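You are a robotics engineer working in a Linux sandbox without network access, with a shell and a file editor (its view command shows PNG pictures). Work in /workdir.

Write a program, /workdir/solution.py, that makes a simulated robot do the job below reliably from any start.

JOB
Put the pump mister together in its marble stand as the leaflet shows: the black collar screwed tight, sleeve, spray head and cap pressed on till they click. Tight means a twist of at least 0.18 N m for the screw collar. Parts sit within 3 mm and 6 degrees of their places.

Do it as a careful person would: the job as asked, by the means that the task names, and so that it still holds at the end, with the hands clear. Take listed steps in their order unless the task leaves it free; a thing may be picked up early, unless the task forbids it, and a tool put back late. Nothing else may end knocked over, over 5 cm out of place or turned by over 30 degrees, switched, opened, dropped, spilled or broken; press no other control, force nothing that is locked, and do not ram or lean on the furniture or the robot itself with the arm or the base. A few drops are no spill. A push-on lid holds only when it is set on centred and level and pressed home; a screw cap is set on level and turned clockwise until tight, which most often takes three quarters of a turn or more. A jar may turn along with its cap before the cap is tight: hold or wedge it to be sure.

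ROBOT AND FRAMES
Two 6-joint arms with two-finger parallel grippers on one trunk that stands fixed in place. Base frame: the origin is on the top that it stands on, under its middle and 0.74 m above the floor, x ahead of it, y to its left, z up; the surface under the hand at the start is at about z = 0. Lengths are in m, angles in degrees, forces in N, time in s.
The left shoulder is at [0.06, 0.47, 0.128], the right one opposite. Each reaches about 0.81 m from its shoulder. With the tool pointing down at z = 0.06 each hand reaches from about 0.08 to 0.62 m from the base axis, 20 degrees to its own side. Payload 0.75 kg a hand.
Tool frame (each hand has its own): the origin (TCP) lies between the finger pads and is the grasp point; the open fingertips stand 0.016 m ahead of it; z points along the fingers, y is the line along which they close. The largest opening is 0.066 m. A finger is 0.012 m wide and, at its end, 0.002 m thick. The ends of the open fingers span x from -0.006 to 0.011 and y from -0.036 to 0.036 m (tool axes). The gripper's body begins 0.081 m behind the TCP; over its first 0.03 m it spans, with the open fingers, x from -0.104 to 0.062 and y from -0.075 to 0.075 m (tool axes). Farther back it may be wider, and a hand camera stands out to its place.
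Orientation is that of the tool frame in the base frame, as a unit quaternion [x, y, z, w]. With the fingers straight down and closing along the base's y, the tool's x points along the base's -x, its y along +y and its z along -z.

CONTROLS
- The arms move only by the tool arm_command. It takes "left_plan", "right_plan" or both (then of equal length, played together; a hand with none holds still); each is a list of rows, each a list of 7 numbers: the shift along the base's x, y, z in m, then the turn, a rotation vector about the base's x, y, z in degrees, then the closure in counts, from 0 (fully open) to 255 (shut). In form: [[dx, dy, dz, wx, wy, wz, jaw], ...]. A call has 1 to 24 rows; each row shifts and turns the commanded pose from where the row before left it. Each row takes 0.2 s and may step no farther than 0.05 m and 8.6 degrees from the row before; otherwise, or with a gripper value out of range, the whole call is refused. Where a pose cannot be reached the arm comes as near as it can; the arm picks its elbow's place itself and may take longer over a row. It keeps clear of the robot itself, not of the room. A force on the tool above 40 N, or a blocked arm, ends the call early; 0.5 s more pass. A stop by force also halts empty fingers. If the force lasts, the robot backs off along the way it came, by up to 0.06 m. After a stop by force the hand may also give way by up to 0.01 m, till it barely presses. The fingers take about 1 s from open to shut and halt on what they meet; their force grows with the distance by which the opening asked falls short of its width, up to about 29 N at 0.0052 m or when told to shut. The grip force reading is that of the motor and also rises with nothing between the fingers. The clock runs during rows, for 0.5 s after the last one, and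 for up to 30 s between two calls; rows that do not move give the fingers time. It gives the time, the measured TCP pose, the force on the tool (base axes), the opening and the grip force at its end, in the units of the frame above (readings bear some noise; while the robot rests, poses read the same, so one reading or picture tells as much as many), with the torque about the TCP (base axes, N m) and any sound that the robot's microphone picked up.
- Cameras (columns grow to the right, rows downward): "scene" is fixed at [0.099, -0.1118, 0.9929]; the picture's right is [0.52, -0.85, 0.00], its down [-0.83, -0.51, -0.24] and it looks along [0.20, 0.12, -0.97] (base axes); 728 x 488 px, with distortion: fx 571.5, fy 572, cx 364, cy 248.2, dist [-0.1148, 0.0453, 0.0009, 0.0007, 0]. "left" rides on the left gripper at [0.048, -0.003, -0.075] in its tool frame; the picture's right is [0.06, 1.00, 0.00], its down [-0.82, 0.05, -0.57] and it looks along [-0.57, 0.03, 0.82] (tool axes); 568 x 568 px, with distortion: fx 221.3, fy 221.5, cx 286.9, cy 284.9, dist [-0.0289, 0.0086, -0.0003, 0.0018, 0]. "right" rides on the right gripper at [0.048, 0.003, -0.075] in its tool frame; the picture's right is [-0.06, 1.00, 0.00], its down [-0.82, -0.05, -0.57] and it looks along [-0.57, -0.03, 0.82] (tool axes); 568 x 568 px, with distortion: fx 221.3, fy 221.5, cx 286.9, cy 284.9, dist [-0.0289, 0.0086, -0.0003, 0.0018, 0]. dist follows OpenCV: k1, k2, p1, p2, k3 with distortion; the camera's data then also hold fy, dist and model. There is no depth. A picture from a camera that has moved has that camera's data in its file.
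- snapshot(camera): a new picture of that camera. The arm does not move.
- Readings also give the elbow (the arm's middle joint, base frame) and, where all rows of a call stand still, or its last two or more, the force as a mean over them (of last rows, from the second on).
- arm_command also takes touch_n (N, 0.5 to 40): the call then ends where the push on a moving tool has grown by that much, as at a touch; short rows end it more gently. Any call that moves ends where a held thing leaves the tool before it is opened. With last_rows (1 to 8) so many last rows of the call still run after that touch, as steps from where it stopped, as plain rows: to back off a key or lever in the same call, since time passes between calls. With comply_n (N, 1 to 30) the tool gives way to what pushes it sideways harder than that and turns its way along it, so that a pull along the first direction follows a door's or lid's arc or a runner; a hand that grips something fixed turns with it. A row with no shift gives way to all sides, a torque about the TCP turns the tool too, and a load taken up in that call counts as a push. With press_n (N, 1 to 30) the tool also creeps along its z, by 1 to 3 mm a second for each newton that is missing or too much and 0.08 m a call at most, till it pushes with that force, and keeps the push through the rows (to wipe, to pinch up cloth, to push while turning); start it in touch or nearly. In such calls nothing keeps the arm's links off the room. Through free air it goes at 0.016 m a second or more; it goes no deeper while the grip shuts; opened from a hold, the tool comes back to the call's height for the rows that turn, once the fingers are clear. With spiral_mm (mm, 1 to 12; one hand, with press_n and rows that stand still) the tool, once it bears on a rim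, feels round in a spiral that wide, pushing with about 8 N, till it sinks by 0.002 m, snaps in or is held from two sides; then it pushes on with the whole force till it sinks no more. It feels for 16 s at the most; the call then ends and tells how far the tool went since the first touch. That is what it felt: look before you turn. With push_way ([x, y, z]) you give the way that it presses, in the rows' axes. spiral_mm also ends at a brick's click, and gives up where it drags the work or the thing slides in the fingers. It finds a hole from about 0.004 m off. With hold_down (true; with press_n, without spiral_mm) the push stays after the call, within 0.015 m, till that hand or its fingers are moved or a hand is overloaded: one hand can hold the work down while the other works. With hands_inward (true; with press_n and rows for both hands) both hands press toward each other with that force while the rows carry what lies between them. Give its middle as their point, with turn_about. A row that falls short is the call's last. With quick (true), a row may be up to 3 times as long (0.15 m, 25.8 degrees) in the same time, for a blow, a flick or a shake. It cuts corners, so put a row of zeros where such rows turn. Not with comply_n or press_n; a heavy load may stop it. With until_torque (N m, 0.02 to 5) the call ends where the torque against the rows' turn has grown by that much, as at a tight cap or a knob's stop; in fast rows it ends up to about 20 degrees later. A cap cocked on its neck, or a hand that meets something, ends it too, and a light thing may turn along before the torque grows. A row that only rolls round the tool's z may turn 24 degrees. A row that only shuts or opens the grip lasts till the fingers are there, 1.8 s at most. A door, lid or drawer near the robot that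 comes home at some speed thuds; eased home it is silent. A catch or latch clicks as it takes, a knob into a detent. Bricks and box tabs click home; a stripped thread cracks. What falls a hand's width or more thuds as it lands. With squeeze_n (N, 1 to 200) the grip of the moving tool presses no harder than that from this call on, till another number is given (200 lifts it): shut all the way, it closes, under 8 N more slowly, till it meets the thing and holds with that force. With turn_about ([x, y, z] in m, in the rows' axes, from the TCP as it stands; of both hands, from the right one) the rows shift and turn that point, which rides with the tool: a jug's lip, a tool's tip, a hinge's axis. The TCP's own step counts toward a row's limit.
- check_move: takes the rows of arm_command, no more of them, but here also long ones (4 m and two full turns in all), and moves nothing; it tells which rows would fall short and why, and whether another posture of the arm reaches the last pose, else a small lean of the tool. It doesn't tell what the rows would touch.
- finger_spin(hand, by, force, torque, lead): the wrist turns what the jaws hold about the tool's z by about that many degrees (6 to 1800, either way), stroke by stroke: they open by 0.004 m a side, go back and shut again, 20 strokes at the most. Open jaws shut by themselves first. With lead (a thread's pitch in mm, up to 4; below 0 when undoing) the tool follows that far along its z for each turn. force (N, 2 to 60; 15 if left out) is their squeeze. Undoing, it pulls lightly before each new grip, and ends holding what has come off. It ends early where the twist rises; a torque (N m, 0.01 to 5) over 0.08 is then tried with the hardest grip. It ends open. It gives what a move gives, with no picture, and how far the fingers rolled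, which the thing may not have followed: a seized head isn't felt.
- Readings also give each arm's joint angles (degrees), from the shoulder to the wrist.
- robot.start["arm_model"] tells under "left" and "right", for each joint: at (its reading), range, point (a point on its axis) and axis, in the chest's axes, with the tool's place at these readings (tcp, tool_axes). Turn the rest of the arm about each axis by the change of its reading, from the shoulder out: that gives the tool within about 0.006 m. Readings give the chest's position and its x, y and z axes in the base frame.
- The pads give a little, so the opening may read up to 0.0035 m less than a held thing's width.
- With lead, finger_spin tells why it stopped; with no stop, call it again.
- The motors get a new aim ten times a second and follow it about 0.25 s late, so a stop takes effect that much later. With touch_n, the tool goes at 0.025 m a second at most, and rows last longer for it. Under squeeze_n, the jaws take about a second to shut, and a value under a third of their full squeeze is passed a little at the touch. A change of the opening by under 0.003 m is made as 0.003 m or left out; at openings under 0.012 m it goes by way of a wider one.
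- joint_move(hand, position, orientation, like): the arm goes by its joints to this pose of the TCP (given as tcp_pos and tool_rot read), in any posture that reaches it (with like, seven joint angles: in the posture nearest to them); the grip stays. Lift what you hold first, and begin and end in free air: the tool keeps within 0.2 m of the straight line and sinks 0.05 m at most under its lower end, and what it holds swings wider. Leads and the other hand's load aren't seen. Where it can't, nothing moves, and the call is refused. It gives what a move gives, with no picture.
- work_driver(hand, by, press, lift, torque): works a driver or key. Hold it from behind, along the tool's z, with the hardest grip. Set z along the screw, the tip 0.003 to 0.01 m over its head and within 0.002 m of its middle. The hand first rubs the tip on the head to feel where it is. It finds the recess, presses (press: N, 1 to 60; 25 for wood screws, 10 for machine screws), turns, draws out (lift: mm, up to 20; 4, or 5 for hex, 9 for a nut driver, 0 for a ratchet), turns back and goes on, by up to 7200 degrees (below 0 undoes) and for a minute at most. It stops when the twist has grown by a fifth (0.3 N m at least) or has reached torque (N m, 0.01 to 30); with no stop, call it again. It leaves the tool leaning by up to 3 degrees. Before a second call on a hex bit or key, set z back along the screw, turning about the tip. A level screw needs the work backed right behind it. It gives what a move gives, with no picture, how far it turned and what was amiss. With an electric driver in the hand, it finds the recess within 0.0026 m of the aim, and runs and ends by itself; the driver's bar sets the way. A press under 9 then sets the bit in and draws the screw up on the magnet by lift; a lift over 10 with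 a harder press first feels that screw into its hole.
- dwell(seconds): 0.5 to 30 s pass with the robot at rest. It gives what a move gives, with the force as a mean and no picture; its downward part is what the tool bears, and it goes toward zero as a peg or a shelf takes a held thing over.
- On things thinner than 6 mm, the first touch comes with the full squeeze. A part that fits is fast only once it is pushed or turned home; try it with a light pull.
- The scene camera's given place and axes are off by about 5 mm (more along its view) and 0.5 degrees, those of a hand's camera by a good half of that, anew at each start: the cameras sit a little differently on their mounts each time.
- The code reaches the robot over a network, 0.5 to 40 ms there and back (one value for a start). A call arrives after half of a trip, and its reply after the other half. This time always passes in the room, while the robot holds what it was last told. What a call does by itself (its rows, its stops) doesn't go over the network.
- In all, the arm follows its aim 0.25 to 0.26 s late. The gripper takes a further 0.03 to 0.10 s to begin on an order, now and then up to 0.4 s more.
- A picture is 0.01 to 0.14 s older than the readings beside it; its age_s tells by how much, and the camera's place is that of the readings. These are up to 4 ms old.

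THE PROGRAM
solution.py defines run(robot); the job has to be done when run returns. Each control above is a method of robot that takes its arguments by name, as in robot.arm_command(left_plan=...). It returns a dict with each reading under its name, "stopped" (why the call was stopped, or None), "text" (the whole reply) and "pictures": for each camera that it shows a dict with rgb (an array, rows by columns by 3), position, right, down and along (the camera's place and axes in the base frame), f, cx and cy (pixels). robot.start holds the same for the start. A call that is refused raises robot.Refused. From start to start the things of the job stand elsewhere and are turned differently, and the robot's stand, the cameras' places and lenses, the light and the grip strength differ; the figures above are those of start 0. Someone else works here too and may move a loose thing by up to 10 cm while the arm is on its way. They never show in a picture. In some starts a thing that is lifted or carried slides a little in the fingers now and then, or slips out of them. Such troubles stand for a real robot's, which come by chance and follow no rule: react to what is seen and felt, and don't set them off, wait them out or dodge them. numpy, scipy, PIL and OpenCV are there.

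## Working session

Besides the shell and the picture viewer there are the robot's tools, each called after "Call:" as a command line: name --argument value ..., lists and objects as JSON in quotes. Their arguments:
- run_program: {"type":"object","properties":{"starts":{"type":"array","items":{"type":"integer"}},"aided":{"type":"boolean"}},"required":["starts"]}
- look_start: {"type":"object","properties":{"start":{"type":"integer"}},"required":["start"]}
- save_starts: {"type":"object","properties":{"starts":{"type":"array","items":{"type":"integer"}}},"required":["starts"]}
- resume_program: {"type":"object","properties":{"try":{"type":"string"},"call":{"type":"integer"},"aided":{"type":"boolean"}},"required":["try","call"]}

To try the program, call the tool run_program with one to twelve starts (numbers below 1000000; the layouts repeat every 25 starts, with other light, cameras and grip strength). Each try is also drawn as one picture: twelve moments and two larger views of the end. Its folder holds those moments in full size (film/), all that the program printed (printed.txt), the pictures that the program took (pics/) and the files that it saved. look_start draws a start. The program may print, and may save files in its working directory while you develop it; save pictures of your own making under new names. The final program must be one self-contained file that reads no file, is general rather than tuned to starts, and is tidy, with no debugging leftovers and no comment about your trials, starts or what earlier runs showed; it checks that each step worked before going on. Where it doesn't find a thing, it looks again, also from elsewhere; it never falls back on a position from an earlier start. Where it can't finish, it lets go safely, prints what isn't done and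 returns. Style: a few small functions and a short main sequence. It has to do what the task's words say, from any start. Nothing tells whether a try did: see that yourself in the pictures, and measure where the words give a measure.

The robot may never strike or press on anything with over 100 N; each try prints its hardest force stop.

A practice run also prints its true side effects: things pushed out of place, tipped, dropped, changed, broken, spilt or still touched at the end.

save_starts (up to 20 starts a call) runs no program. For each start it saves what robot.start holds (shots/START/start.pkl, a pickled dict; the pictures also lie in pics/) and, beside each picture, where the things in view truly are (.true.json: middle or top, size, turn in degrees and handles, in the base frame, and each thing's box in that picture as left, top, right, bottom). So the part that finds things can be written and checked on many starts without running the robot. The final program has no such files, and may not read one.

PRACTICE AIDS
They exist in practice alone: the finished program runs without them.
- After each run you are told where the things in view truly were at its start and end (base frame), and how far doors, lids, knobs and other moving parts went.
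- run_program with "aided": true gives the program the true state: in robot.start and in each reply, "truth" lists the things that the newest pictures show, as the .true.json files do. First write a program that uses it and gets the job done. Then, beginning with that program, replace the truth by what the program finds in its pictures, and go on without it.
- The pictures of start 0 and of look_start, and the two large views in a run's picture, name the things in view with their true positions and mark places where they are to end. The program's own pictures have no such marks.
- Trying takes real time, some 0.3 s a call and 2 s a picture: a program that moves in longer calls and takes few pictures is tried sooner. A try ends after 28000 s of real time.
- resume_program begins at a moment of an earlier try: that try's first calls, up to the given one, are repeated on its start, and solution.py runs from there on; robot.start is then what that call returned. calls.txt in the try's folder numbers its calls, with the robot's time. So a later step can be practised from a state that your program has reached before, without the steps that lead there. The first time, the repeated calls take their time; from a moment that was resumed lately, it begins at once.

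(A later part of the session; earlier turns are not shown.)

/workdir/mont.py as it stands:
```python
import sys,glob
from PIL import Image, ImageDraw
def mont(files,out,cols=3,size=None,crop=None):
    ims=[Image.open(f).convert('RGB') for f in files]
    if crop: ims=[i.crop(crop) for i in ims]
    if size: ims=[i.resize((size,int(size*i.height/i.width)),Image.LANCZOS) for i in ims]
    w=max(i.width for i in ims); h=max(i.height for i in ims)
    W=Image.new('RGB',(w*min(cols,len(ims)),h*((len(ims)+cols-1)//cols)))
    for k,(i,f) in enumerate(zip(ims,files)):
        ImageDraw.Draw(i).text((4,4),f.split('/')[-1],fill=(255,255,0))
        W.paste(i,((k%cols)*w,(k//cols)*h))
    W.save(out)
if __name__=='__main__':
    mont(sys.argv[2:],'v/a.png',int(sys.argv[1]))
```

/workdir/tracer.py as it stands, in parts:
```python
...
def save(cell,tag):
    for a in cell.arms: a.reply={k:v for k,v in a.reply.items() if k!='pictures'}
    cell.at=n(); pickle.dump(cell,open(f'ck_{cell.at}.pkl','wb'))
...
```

Call:
run_program --starts '[124,125,126,127,128,129,130,131,132,133,134,135]'

```text
start 124: the program ran to its end; ended at 534 s after 330 calls; force stops 0; side effects: none; picture: runs/044_start124/film.png
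truly, at the start (base frame, m): square mister bottle middle [0.331, 0.222, 0.044], turned -64.0 degrees; neck bush middle [0.456, -0.134, 0.02], turned 95.0 degrees; spray pump middle [0.425, 0.065, 0.07], turned 90.0 degrees; screw collar middle [0.206, -0.195, 0.027], turned 159.0 degrees; gold sleeve middle [0.446, -0.253, 0.03], turned 173.0 degrees; spray head middle [0.462, -0.321, 0.008], turned -3.0 degrees; tall mister cap middle [0.449, -0.059, 0.041], turned -98.0 degrees; marble mister stand middle [0.34, -0.06, 0.03], turned -90.0 degrees; mister work board middle [0.35, -0.06, 0.049], turned -90.0 degrees; mister leaflet middle [0.609, -0.11, 0.133], turned -90.0 degrees
truly, at the end (base frame, m): square mister bottle middle [0.341, -0.059, 0.069], turned -90.0 degrees; neck bush middle [0.34, -0.059, 0.111], turned 80.0 degrees; spray pump middle [0.34, -0.058, 0.091], turned 81.0 degrees; screw collar middle [0.341, -0.059, 0.114], turned 147.0 degrees; gold sleeve middle [0.341, -0.059, 0.115], turned -162.0 degrees; spray head middle [0.34, -0.058, 0.142], turned 2.0 degrees; tall mister cap middle [0.341, -0.059, 0.13], turned -80.0 degrees; black sock tray middle [0.285, -0.525, 0.018], turned -90.0 degrees; marble mister stand middle [0.34, -0.06, 0.03], turned -90.0 degrees; mister work board middle [0.35, -0.06, 0.049], turned -90.0 degrees
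Not done: nothing

start 125: the program ran to its end; ended at 601 s after 378 calls; force stops 0; side effects: none; picture: runs/044_start125/film.png
truly, at the start (base frame, m): square mister bottle middle [0.207, 0.105, 0.056], turned -157.0 degrees; neck bush middle [0.46, 0.159, 0.02], turned 52.0 degrees; spray pump middle [0.425, 0.065, 0.07], turned 90.0 degrees; screw collar middle [0.215, -0.268, 0.027], turned 134.0 degrees; gold sleeve middle [0.439, -0.011, 0.03], turned -76.0 degrees; spray head middle [0.223, -0.028, 0.02], turned 119.0 degrees; tall mister cap middle [0.342, -0.179, 0.041], turned 119.0 degrees; marble mister stand middle [0.34, -0.06, 0.03], turned -90.0 degrees; mister work board middle [0.35, -0.06, 0.049], turned -90.0 degrees; mister leaflet middle [0.609, -0.074, 0.133], turned -90.0 degrees; black sock tray middle [0.285, -0.525, 0.018], turned -90.0 degrees
truly, at the end (base frame, m): square mister bottle middle [0.34, -0.06, 0.069], turned 180.0 degrees; gold sleeve middle [0.34, -0.06, 0.115], turned 108.0 degrees; spray head middle [0.34, -0.06, 0.142], turned 106.0 degrees; tall mister cap middle [0.34, -0.06, 0.13], turned 127.0 degrees; black sock tray middle [0.285, -0.525, 0.018], turned -90.0 degrees; marble mister stand middle [0.34, -0.06, 0.03], turned -90.0 degrees; mister work board middle [0.35, -0.06, 0.049], turned -90.0 degrees
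Looking again, because the cap is no longer where it was.
Not done: nothing

start 126: the program ran to its end; ended at 619 s after 390 calls; force stops 0; side effects: none; picture: runs/044_start126/film.png
truly, at the start (base frame, m): square mister bottle middle [0.214, 0.062, 0.056], turned -13.0 degrees; neck bush middle [0.482, 0.107, 0.02], turned 78.0 degrees; spray pump middle [0.425, 0.065, 0.07], turned 90.0 degrees; screw collar middle [0.228, -0.25, 0.027], turned 67.0 degrees; gold sleeve middle [0.448, -0.108, 0.03], turned 97.0 degrees; spray head middle [0.215, -0.029, 0.02], turned 151.0 degrees; tall mister cap middle [0.47, -0.036, 0.041], turned -106.0 degrees; marble mister stand middle [0.34, -0.06, 0.03], turned -90.0 degrees; mister work board middle [0.35, -0.06, 0.049], turned -90.0 degrees; mister leaflet middle [0.61, -0.06, 0.133], turned -90.0 degrees; black sock tray middle [0.285, -0.525, 0.018], turned -90.0 degrees
truly, at the end (base frame, m): square mister bottle middle [0.34, -0.06, 0.069], turned 0.0 degrees; spray pump middle [0.34, -0.06, 0.091], turned 76.0 degrees; screw collar middle [0.34, -0.06, 0.114], turned 60.0 degrees; gold sleeve middle [0.34, -0.06, 0.115], turned 99.0 degrees; tall mister cap middle [0.34, -0.06, 0.13], turned -102.0 degrees; black sock tray middle [0.285, -0.525, 0.018], turned -90.0 degrees; marble mister stand middle [0.34, -0.06, 0.03], turned -90.0 degrees; mister work board middle [0.35, -0.06, 0.049], turned -90.0 degrees
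Looking again, because the spray head is no longer where it was.
Not done: nothing

start 127: the program ran to its end; ended at 616 s after 388 calls; force stops 0; side effects: none; picture: runs/044_start127/film.png
truly, at the start (base frame, m): square mister bottle middle [0.368, 0.206, 0.044], turned 169.0 degrees; neck bush middle [0.342, 0.065, 0.02], turned -1.0 degrees; spray pump middle [0.425, 0.065, 0.07], turned 90.0 degrees; screw collar middle [0.224, -0.262, 0.027], turned 151.0 degrees; gold sleeve middle [0.451, -0.125, 0.03], turned -112.0 degrees; spray head middle [0.296, -0.16, 0.02], turned 134.0 degrees; tall mister cap middle [0.403, 0.117, 0.041], turned -60.0 degrees; marble mister stand middle [0.34, -0.06, 0.03], turned -90.0 degrees; mister work board middle [0.35, -0.06, 0.049], turned -90.0 degrees; mister leaflet middle [0.61, -0.06, 0.133], turned -90.0 degrees
truly, at the end (base frame, m): square mister bottle middle [0.34, -0.06, 0.069], turned 90.0 degrees; gold sleeve middle [0.34, -0.06, 0.115], turned -98.0 degrees; tall mister cap middle [0.34, -0.06, 0.13], turned -76.0 degrees; black sock tray middle [0.285, -0.525, 0.018], turned -90.0 degrees; marble mister stand middle [0.34, -0.06, 0.03], turned -90.0 degrees; mister work board middle [0.35, -0.06, 0.049], turned -90.0 degrees
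Looking again, because the bottle is no longer where it was.
Not done: nothing

start 128: the program ran to its end; ended at 865 s after 523 calls; force stops 0; side effects: none; picture: runs/044_start128/film.png
truly, at the start (base frame, m): square mister bottle middle [0.15, 0.066, 0.022], turned 24.0 degrees; neck bush middle [0.466, 0.049, 0.02], turned -65.0 degrees; spray pump middle [0.425, 0.065, 0.07], turned 90.0 degrees; screw collar middle [0.165, -0.227, 0.015], turned -85.0 degrees; gold sleeve middle [0.359, -0.162, 0.03], turned -6.0 degrees; spray head middle [0.269, -0.218, 0.02], turned -54.0 degrees; tall mister cap middle [0.445, -0.18, 0.041], turned -155.0 degrees; marble mister stand middle [0.34, -0.06, 0.03], turned -90.0 degrees; mister work board middle [0.35, -0.06, 0.049], turned -90.0 degrees; mister leaflet middle [0.61, -0.06, 0.133], turned -90.0 degrees; black sock tray middle [0.285, -0.525, 0.018], turned -90.0 degrees
truly, at the end (base frame, m): square mister bottle middle [0.34, -0.06, 0.069], turned 0.0 degrees; neck bush middle [0.339, -0.06, 0.111], turned -119.0 degrees; spray pump middle [0.34, -0.06, 0.091], turned 77.0 degrees; screw collar middle [0.34, -0.06, 0.114], turned -71.0 degrees; gold sleeve middle [0.34, -0.06, 0.115], turned 7.0 degrees; spray head middle [0.34, -0.06, 0.142], turned -50.0 degrees; tall mister cap middle [0.34, -0.06, 0.13], turned -139.0 degrees; black sock tray middle [0.285, -0.525, 0.018], turned -90.0 degrees; marble mister stand middle [0.34, -0.06, 0.03], turned -90.0 degrees; mister work board middle [0.35, -0.06, 0.049], turned -90.0 degrees
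Looking again, because the bottle has swung round in the hand.
Looking again, because the bottle has swung round in the hand.
Not done: nothing

start 129: the program ran to its end; ended at 606 s after 366 calls; force stops 0; side effects: none; picture: runs/044_start129/film.png
truly, at the start (base frame, m): square mister bottle middle [0.312, 0.243, 0.022], turned -146.0 degrees; neck bush middle [0.434, -0.03, 0.02], turned 100.0 degrees; spray pump middle [0.425, 0.065, 0.07], turned 90.0 degrees; screw collar middle [0.282, 0.087, 0.027], turned 49.0 degrees; gold sleeve middle [0.377, 0.041, 0.03], turned 178.0 degrees; spray head middle [0.299, -0.323, 0.008], turned 105.0 degrees; tall mister cap middle [0.38, -0.16, 0.041], turned 71.0 degrees; marble mister stand middle [0.34, -0.06, 0.03], turned -90.0 degrees; mister work board middle [0.35, -0.06, 0.049], turned -90.0 degrees; mister leaflet middle [0.61, -0.06, 0.133], turned -90.0 degrees
truly, at the end (base frame, m): square mister bottle middle [0.34, -0.061, 0.069], turned 90.0 degrees; spray pump middle [0.341, -0.061, 0.091], turned 76.0 degrees; screw collar middle [0.34, -0.061, 0.114], turned 14.0 degrees; gold sleeve middle [0.34, -0.061, 0.115], turned 143.0 degrees; spray head middle [0.341, -0.061, 0.142], turned 125.0 degrees; tall mister cap middle [0.34, -0.061, 0.13], turned 69.0 degrees; black sock tray middle [0.285, -0.525, 0.018], turned -90.0 degrees; marble mister stand middle [0.34, -0.06, 0.03], turned -90.0 degrees; mister work board middle [0.35, -0.06, 0.049], turned -90.0 degrees
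Not done: nothing

start 130: the program ran to its end; ended at 609 s after 394 calls; force stops 0; side effects: none; picture: runs/044_start130/film.png
truly, at the start (base frame, m): square mister bottle middle [0.21, 0.079, 0.056], turned -145.0 degrees; neck bush middle [0.415, 0.145, 0.02], turned -156.0 degrees; spray pump middle [0.425, 0.065, 0.07], turned 90.0 degrees; screw collar middle [0.433, -0.341, 0.015], turned 27.0 degrees; gold sleeve middle [0.457, -0.094, 0.03], turned 138.0 degrees; spray head middle [0.291, -0.321, 0.008], turned -127.0 degrees; tall mister cap middle [0.323, -0.172, 0.041], turned -153.0 degrees; marble mister stand middle [0.34, -0.06, 0.03], turned -90.0 degrees; mister work board middle [0.35, -0.06, 0.049], turned -90.0 degrees; mister leaflet middle [0.61, -0.06, 0.133], turned -90.0 degrees; black sock tray middle [0.285, -0.525, 0.018], turned -90.0 degrees
truly, at the end (base frame, m): square mister bottle middle [0.34, -0.06, 0.069], turned 180.0 degrees; neck bush middle [0.34, -0.06, 0.111], turned 179.0 degrees; spray pump middle [0.34, -0.06, 0.091], turned 72.0 degrees; screw collar middle [0.34, -0.06, 0.114], turned 59.0 degrees; gold sleeve middle [0.34, -0.06, 0.115], turned 148.0 degrees; spray head middle [0.34, -0.06, 0.142], turned -106.0 degrees; tall mister cap middle [0.34, -0.06, 0.13], turned -135.0 degrees; black sock tray middle [0.285, -0.525, 0.018], turned -90.0 degrees; marble mister stand middle [0.34, -0.06, 0.03], turned -90.0 degrees; mister work board middle [0.35, -0.06, 0.049], turned -90.0 degrees
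Looking again, because the bottle is no longer where it was.
Not done: nothing

start 131: the program ran to its end; ended at 529 s after 331 calls; force stops 0; side effects: none; picture: runs/044_start131/film.png
truly, at the start (base frame, m): square mister bottle middle [0.333, 0.198, 0.044], turned 73.0 degrees; neck bush middle [0.407, 0.027, 0.02], turned -164.0 degrees; spray pump middle [0.425, 0.065, 0.07], turned 90.0 degrees; screw collar middle [0.24, -0.2, 0.027], turned -155.0 degrees; gold sleeve middle [0.456, -0.166, 0.03], turned 84.0 degrees; spray head middle [0.229, -0.105, 0.02], turned 173.0 degrees; tall mister cap middle [0.36, -0.181, 0.041], turned 36.0 degrees; marble mister stand middle [0.34, -0.06, 0.03], turned -90.0 degrees; mister work board middle [0.35, -0.06, 0.049], turned -90.0 degrees; mister leaflet middle [0.616, -0.066, 0.133], turned -90.0 degrees; black sock tray middle [0.285, -0.525, 0.018], turned -90.0 degrees
truly, at the end (base frame, m): square mister bottle middle [0.34, -0.06, 0.069], turned 0.0 degrees; neck bush middle [0.34, -0.06, 0.111], turned 155.0 degrees; spray pump middle [0.34, -0.06, 0.091], turned 74.0 degrees; screw collar middle [0.34, -0.06, 0.114], turned -162.0 degrees; gold sleeve middle [0.34, -0.06, 0.115], turned 102.0 degrees; spray head middle [0.34, -0.06, 0.142], turned 163.0 degrees; tall mister cap middle [0.34, -0.06, 0.13], turned 47.0 degrees; black sock tray middle [0.285, -0.525, 0.018], turned -90.0 degrees; marble mister stand middle [0.34, -0.06, 0.03], turned -90.0 degrees; mister work board middle [0.35, -0.06, 0.049], turned -90.0 degrees
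Not done: nothing

start 132: the program ran to its end; ended at 628 s after 381 calls; force stops 0; side effects: none; picture: runs/044_start132/film.png
truly, at the start (base frame, m): square mister bottle middle [0.124, 0.032, 0.022], turned -137.0 degrees; neck bush middle [0.367, 0.157, 0.02], turned -103.0 degrees; spray pump middle [0.425, 0.065, 0.07], turned 90.0 degrees; screw collar middle [0.169, -0.269, 0.014], turned 92.0 degrees; gold sleeve middle [0.447, -0.046, 0.03], turned -60.0 degrees; spray head middle [0.384, -0.337, 0.008], turned 43.0 degrees; tall mister cap middle [0.471, -0.121, 0.041], turned -83.0 degrees; marble mister stand middle [0.34, -0.06, 0.03], turned -90.0 degrees; mister work board middle [0.35, -0.06, 0.049], turned -90.0 degrees; mister leaflet middle [0.61, -0.06, 0.133], turned -90.0 degrees
truly, at the end (base frame, m): square mister bottle middle [0.34, -0.06, 0.069], turned 90.0 degrees; neck bush middle [0.34, -0.061, 0.111], turned -95.0 degrees; spray pump middle [0.341, -0.06, 0.091], turned 80.0 degrees; screw collar middle [0.34, -0.06, 0.114], turned 67.0 degrees; gold sleeve middle [0.34, -0.06, 0.115], turned 45.0 degrees; tall mister cap middle [0.34, -0.06, 0.13], turned -69.0 degrees; black sock tray middle [0.285, -0.525, 0.018], turned -90.0 degrees; marble mister stand middle [0.34, -0.06, 0.03], turned -90.0 degrees; mister work board middle [0.35, -0.06, 0.049], turned -90.0 degrees
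Not done: nothing

start 133: the program ran to its end; ended at 520 s after 325 calls; force stops 0; side effects: none; picture: runs/044_start133/film.png
truly, at the start (base frame, m): square mister bottle middle [0.303, 0.25, 0.022], turned 98.0 degrees; neck bush middle [0.48, -0.071, 0.02], turned -171.0 degrees; spray pump middle [0.425, 0.065, 0.07], turned 90.0 degrees; screw collar middle [0.248, -0.245, 0.027], turned 16.0 degrees; gold sleeve middle [0.434, -0.023, 0.03], turned 85.0 degrees; spray head middle [0.305, 0.059, 0.02], turned -24.0 degrees; tall mister cap middle [0.38, -0.235, 0.041], turned -96.0 degrees; marble mister stand middle [0.34, -0.06, 0.03], turned -90.0 degrees; mister work board middle [0.35, -0.06, 0.049], turned -90.0 degrees; mister leaflet middle [0.615, -0.073, 0.133], turned -90.0 degrees
truly, at the end (base frame, m): square mister bottle middle [0.34, -0.06, 0.069], turned -180.0 degrees; neck bush middle [0.34, -0.06, 0.111], turned -155.0 degrees; spray pump middle [0.341, -0.061, 0.091], turned 77.0 degrees; screw collar middle [0.34, -0.06, 0.114], turned 21.0 degrees; gold sleeve middle [0.34, -0.06, 0.115], turned -153.0 degrees; tall mister cap middle [0.34, -0.06, 0.13], turned -74.0 degrees; black sock tray middle [0.285, -0.525, 0.018], turned -90.0 degrees; marble mister stand middle [0.34, -0.06, 0.03], turned -90.0 degrees; mister work board middle [0.35, -0.06, 0.049], turned -90.0 degrees
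Not done: nothing

start 134: the program ran to its end; ended at 633 s after 402 calls; force stops 0; side effects: none; picture: runs/044_start134/film.png
truly, at the start (base frame, m): square mister bottle middle [0.22, 0.093, 0.056], turned 86.0 degrees; neck bush middle [0.482, 0.037, 0.02], turned -141.0 degrees; spray pump middle [0.425, 0.065, 0.07], turned 90.0 degrees; screw collar middle [0.168, -0.081, 0.015], turned 80.0 degrees; gold sleeve middle [0.385, -0.183, 0.03], turned 134.0 degrees; spray head middle [0.236, -0.195, 0.02], turned -118.0 degrees; tall mister cap middle [0.46, -0.138, 0.041], turned 152.0 degrees; marble mister stand middle [0.34, -0.06, 0.03], turned -90.0 degrees; mister work board middle [0.35, -0.06, 0.049], turned -90.0 degrees; mister leaflet middle [0.614, -0.051, 0.133], turned -90.0 degrees; black sock tray middle [0.285, -0.525, 0.018], turned -90.0 degrees
truly, at the end (base frame, m): square mister bottle middle [0.34, -0.06, 0.069], turned 90.0 degrees; screw collar middle [0.34, -0.06, 0.114], turned -136.0 degrees; gold sleeve middle [0.34, -0.06, 0.115], turned 155.0 degrees; tall mister cap middle [0.34, -0.06, 0.13], turned 169.0 degrees; black sock tray middle [0.285, -0.525, 0.018], turned -90.0 degrees; marble mister stand middle [0.34, -0.06, 0.03], turned -90.0 degrees; mister work board middle [0.35, -0.06, 0.049], turned -90.0 degrees
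Not done: nothing

start 135: the program ran to its end; ended at 495 s after 318 calls; force stops 0; side effects: none; picture: runs/044_start135/film.png
truly, at the start (base frame, m): square mister bottle middle [0.223, -0.18, 0.056], turned 68.0 degrees; neck bush middle [0.359, 0.165, 0.02], turned 107.0 degrees; spray pump middle [0.425, 0.065, 0.07], turned 90.0 degrees; screw collar middle [0.42, -0.322, 0.015], turned -131.0 degrees; gold sleeve middle [0.341, -0.183, 0.03], turned -146.0 degrees; spray head middle [0.212, -0.089, 0.02], turned -179.0 degrees; tall mister cap middle [0.452, -0.133, 0.041], turned 166.0 degrees; marble mister stand middle [0.34, -0.06, 0.03], turned -90.0 degrees; mister work board middle [0.35, -0.06, 0.049], turned -90.0 degrees; mister leaflet middle [0.615, -0.079, 0.133], turned -90.0 degrees; black sock tray middle [0.285, -0.525, 0.018], turned -90.0 degrees
truly, at the end (base frame, m): square mister bottle middle [0.34, -0.06, 0.069], turned 90.0 degrees; neck bush middle [0.34, -0.06, 0.111], turned 90.0 degrees; spray pump middle [0.34, -0.06, 0.091], turned 67.0 degrees; gold sleeve middle [0.34, -0.06, 0.115], turned -138.0 degrees; spray head middle [0.34, -0.06, 0.142], turned 167.0 degrees; tall mister cap middle [0.34, -0.06, 0.13], turned -169.0 degrees; black sock tray middle [0.285, -0.525, 0.018], turned -90.0 degrees; marble mister stand middle [0.34, -0.06, 0.03], turned -90.0 degrees; mister work board middle [0.35, -0.06, 0.049], turned -90.0 degrees
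Not done: nothing
```

```bash
cd /workdir; python3 - <<'EOF'
import glob
from PIL import Image, ImageDraw
runs=sorted(glob.glob('runs/040_start*')+glob.glob('runs/044_start*'))
def sheet(pick,out):
    W=Image.new('RGB',(8*200,3*260))
    for k,r in enumerate(runs):
        f=sorted(glob.glob(r+'/pics/*.png')); i=pick(r,f)
        im=Image.open(i).convert('RGB').crop((204,100,364,308)).resize((200,260),Image.LANCZOS)
        im=im.point(lambda v:min(255,int(v*1.4)))
        ImageDraw.Draw(im).text((3,3),r[-3:]+' '+i.split('/')[-1][:-4],fill=(255,255,0))
        W.paste(im,((k%8)*200,(k//8)*260))
    W.save(out)
sheet(lambda r,f:f[-4] if not r.endswith('125') else f[-4-23],'v/a.png')
sheet(lambda r,f:f[-1],'v/b.png')
EOF
```

```text
(no output)
```

View /workdir/v/a.png

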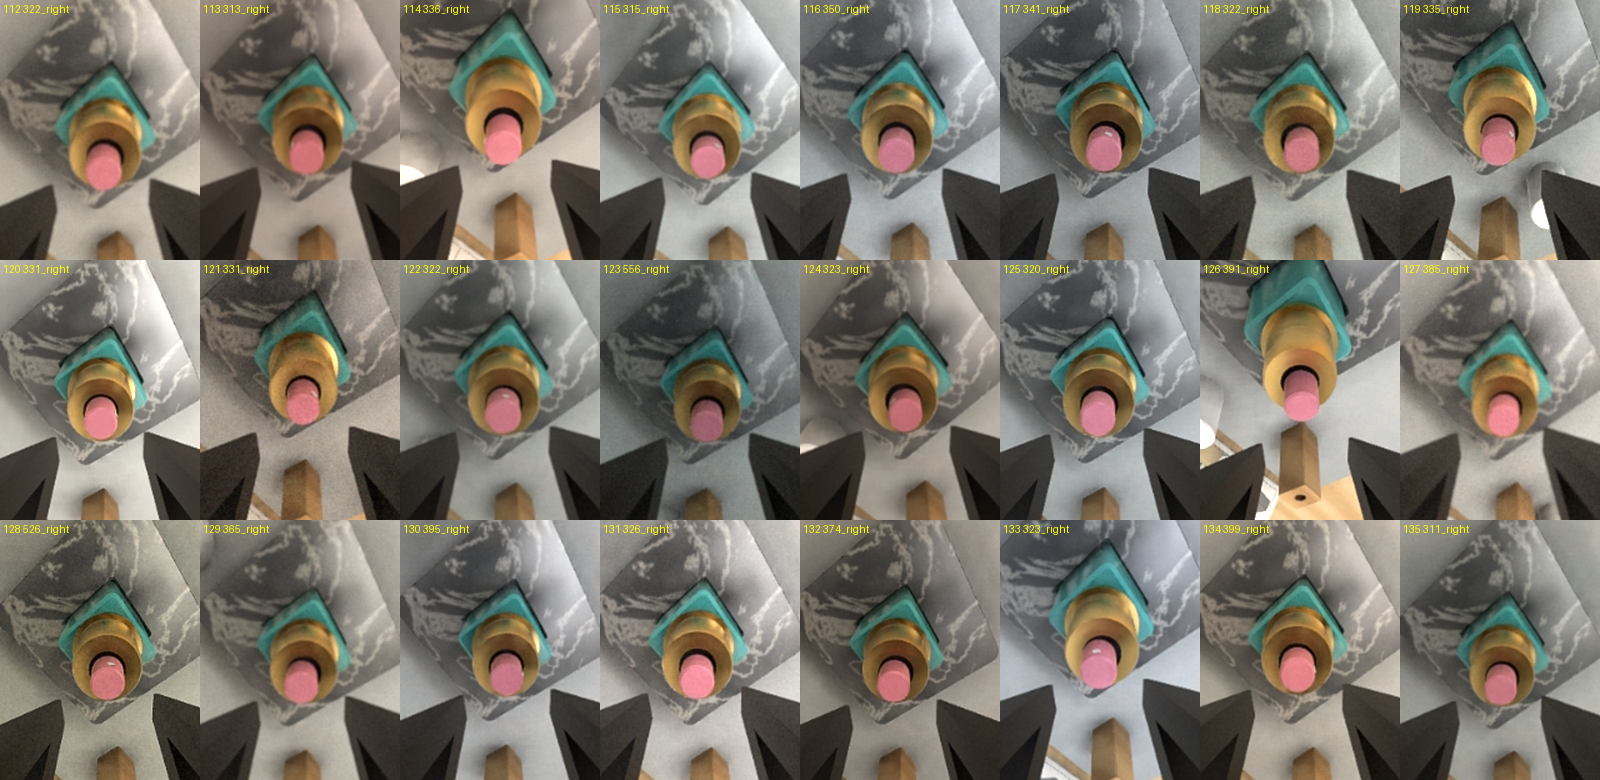

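View /workdir/v/b.png

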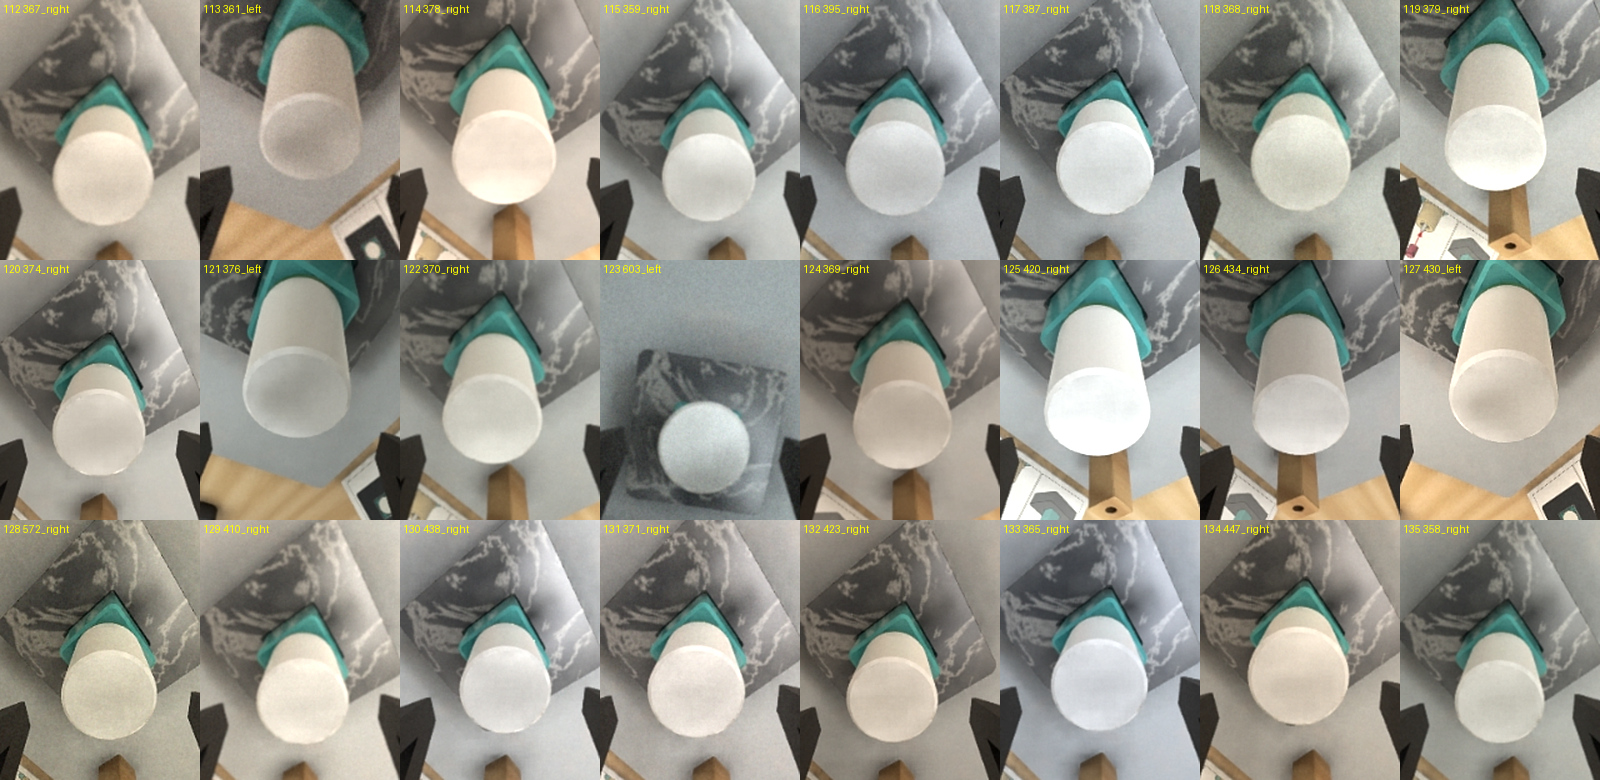

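View /workdir/runs/044_start128/film.png

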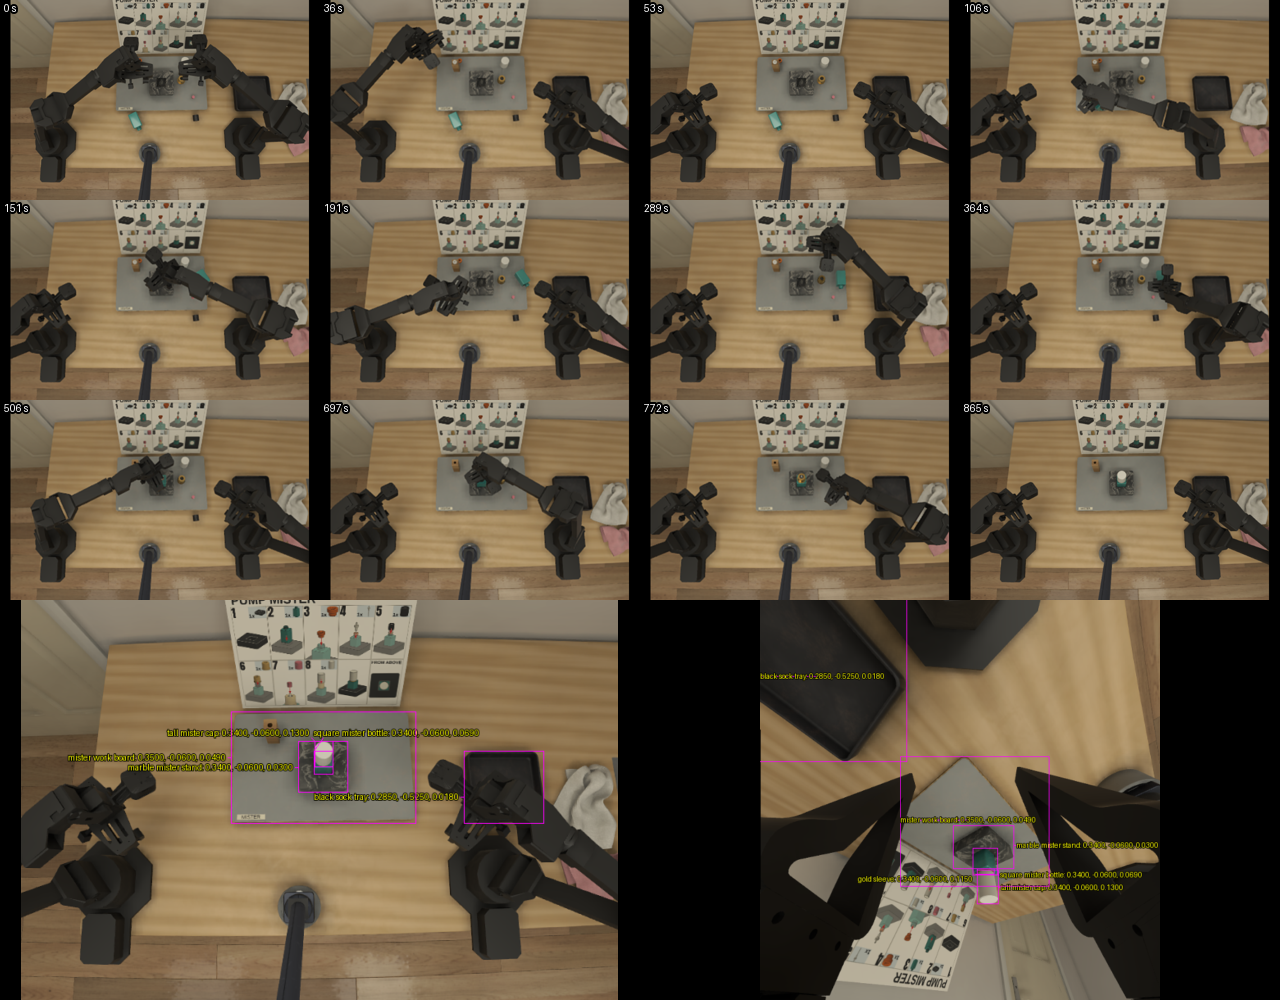

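```bash
cd /workdir; python3 - <<'EOF'
import glob
from mont import mont
f=sorted(glob.glob('runs/044_start128/pics/*.png'))
snaps=[l.split()[:2] for l in open('runs/044_start128/calls.txt') if 'snapshot' in l]
f=f[3:]
calls=[int(s[0]) for s in snaps]
keep=[k for k in range(len(f)) if 0<k<len(f)-1 and calls[k]-calls[k-1]>3 and calls[k+1]-calls[k]>3]
print([(f[k].split('/')[-1],snaps[k]) for k in keep[:12]])
mont([f[k] for k in keep[:12]],'v/a.png',4,size=380)
EOF
```

```text
[('052_right.png', ['41', '84.5']), ('067_right.png', ['53', '100.9']), ('144_right.png', ['118', '224.2']), ('161_right.png', ['133', '245.8']), ('231_right.png', ['197', '353.0']), ('246_right.png', ['211', '381.1']), ('262_right.png', ['226', '399.5']), ('268_right.png', ['231', '410.1']), ('284_right.png', ['246', '434.4']), ('294_right.png', ['256', '446.4']), ('299_left.png', ['260', '455.1']), ('310_left.png', ['271', '472.1'])]
```

View /workdir/v/a.png

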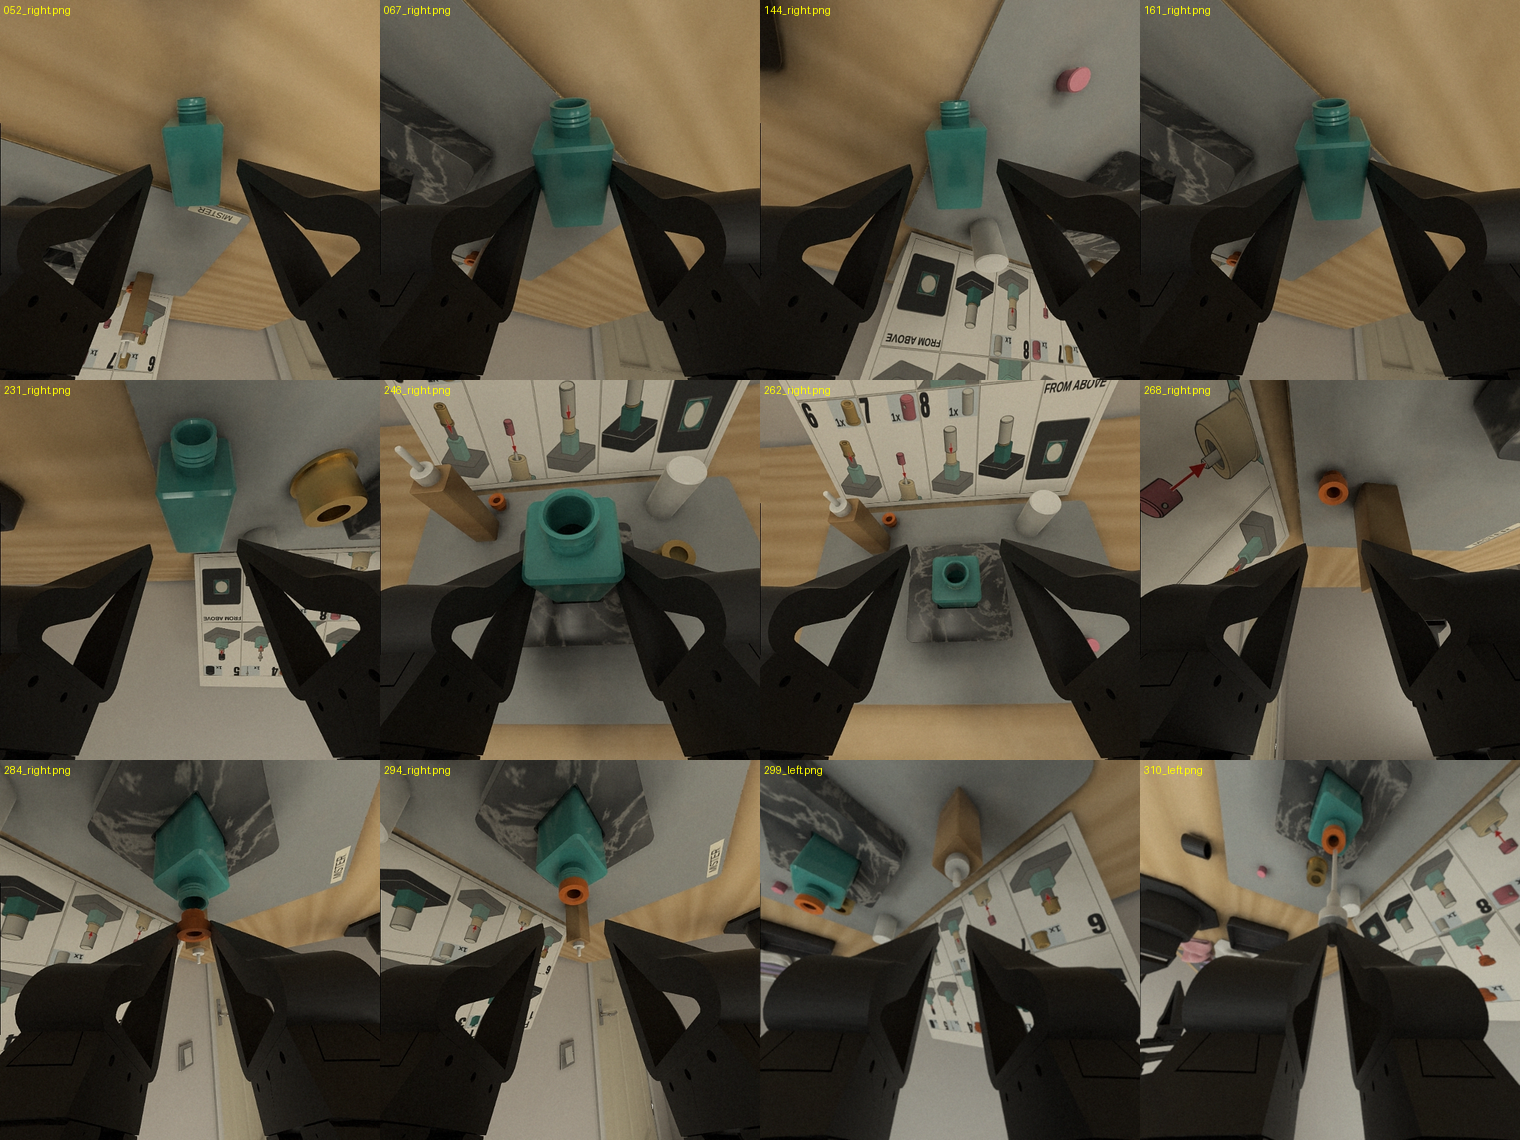

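```bash
cd /workdir; cmp solution.py runs/044_start135/solution.py && echo "identical to the last tried file"; grep -nE "^(import|from) |open\(|print\(|pickle|truth|TODO|debug" solution.py; grep -nE "#.*(trial|run |start [0-9]|earlier)" solution.py; python3 -m pyflakes solution.py 2>/dev/null; cat runs/04[04]_start*/printed.txt | sort | uniq -c
```

```text
identical to the last tried file
8:from dataclasses import dataclass, field
10:import cv2
11:import numpy as np
12:from numpy.linalg import inv, norm
13:from scipy.ndimage import gaussian_filter, gaussian_filter1d
14:from scipy.spatial import KDTree
15:from scipy.spatial.transform import Rotation
1456:                print(f"Letting go, because {trouble}.")
1570:            print(f"Looking again, because {trouble}.")
1586:        print("Not done:", ", ".join(part.name for part in cell.todo()) or "nothing")
      2 Looking again, because the bottle has swung round in the hand.
      2 Looking again, because the bottle is no longer where it was.
      1 Looking again, because the cap is no longer where it was.
      1 Looking again, because the fingers did not close on the neck bush.
      1 Looking again, because the sleeve has swung round in the hand.
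      1 Looking again, because the spray head is no longer where it was.
     24 Not done: nothing
```

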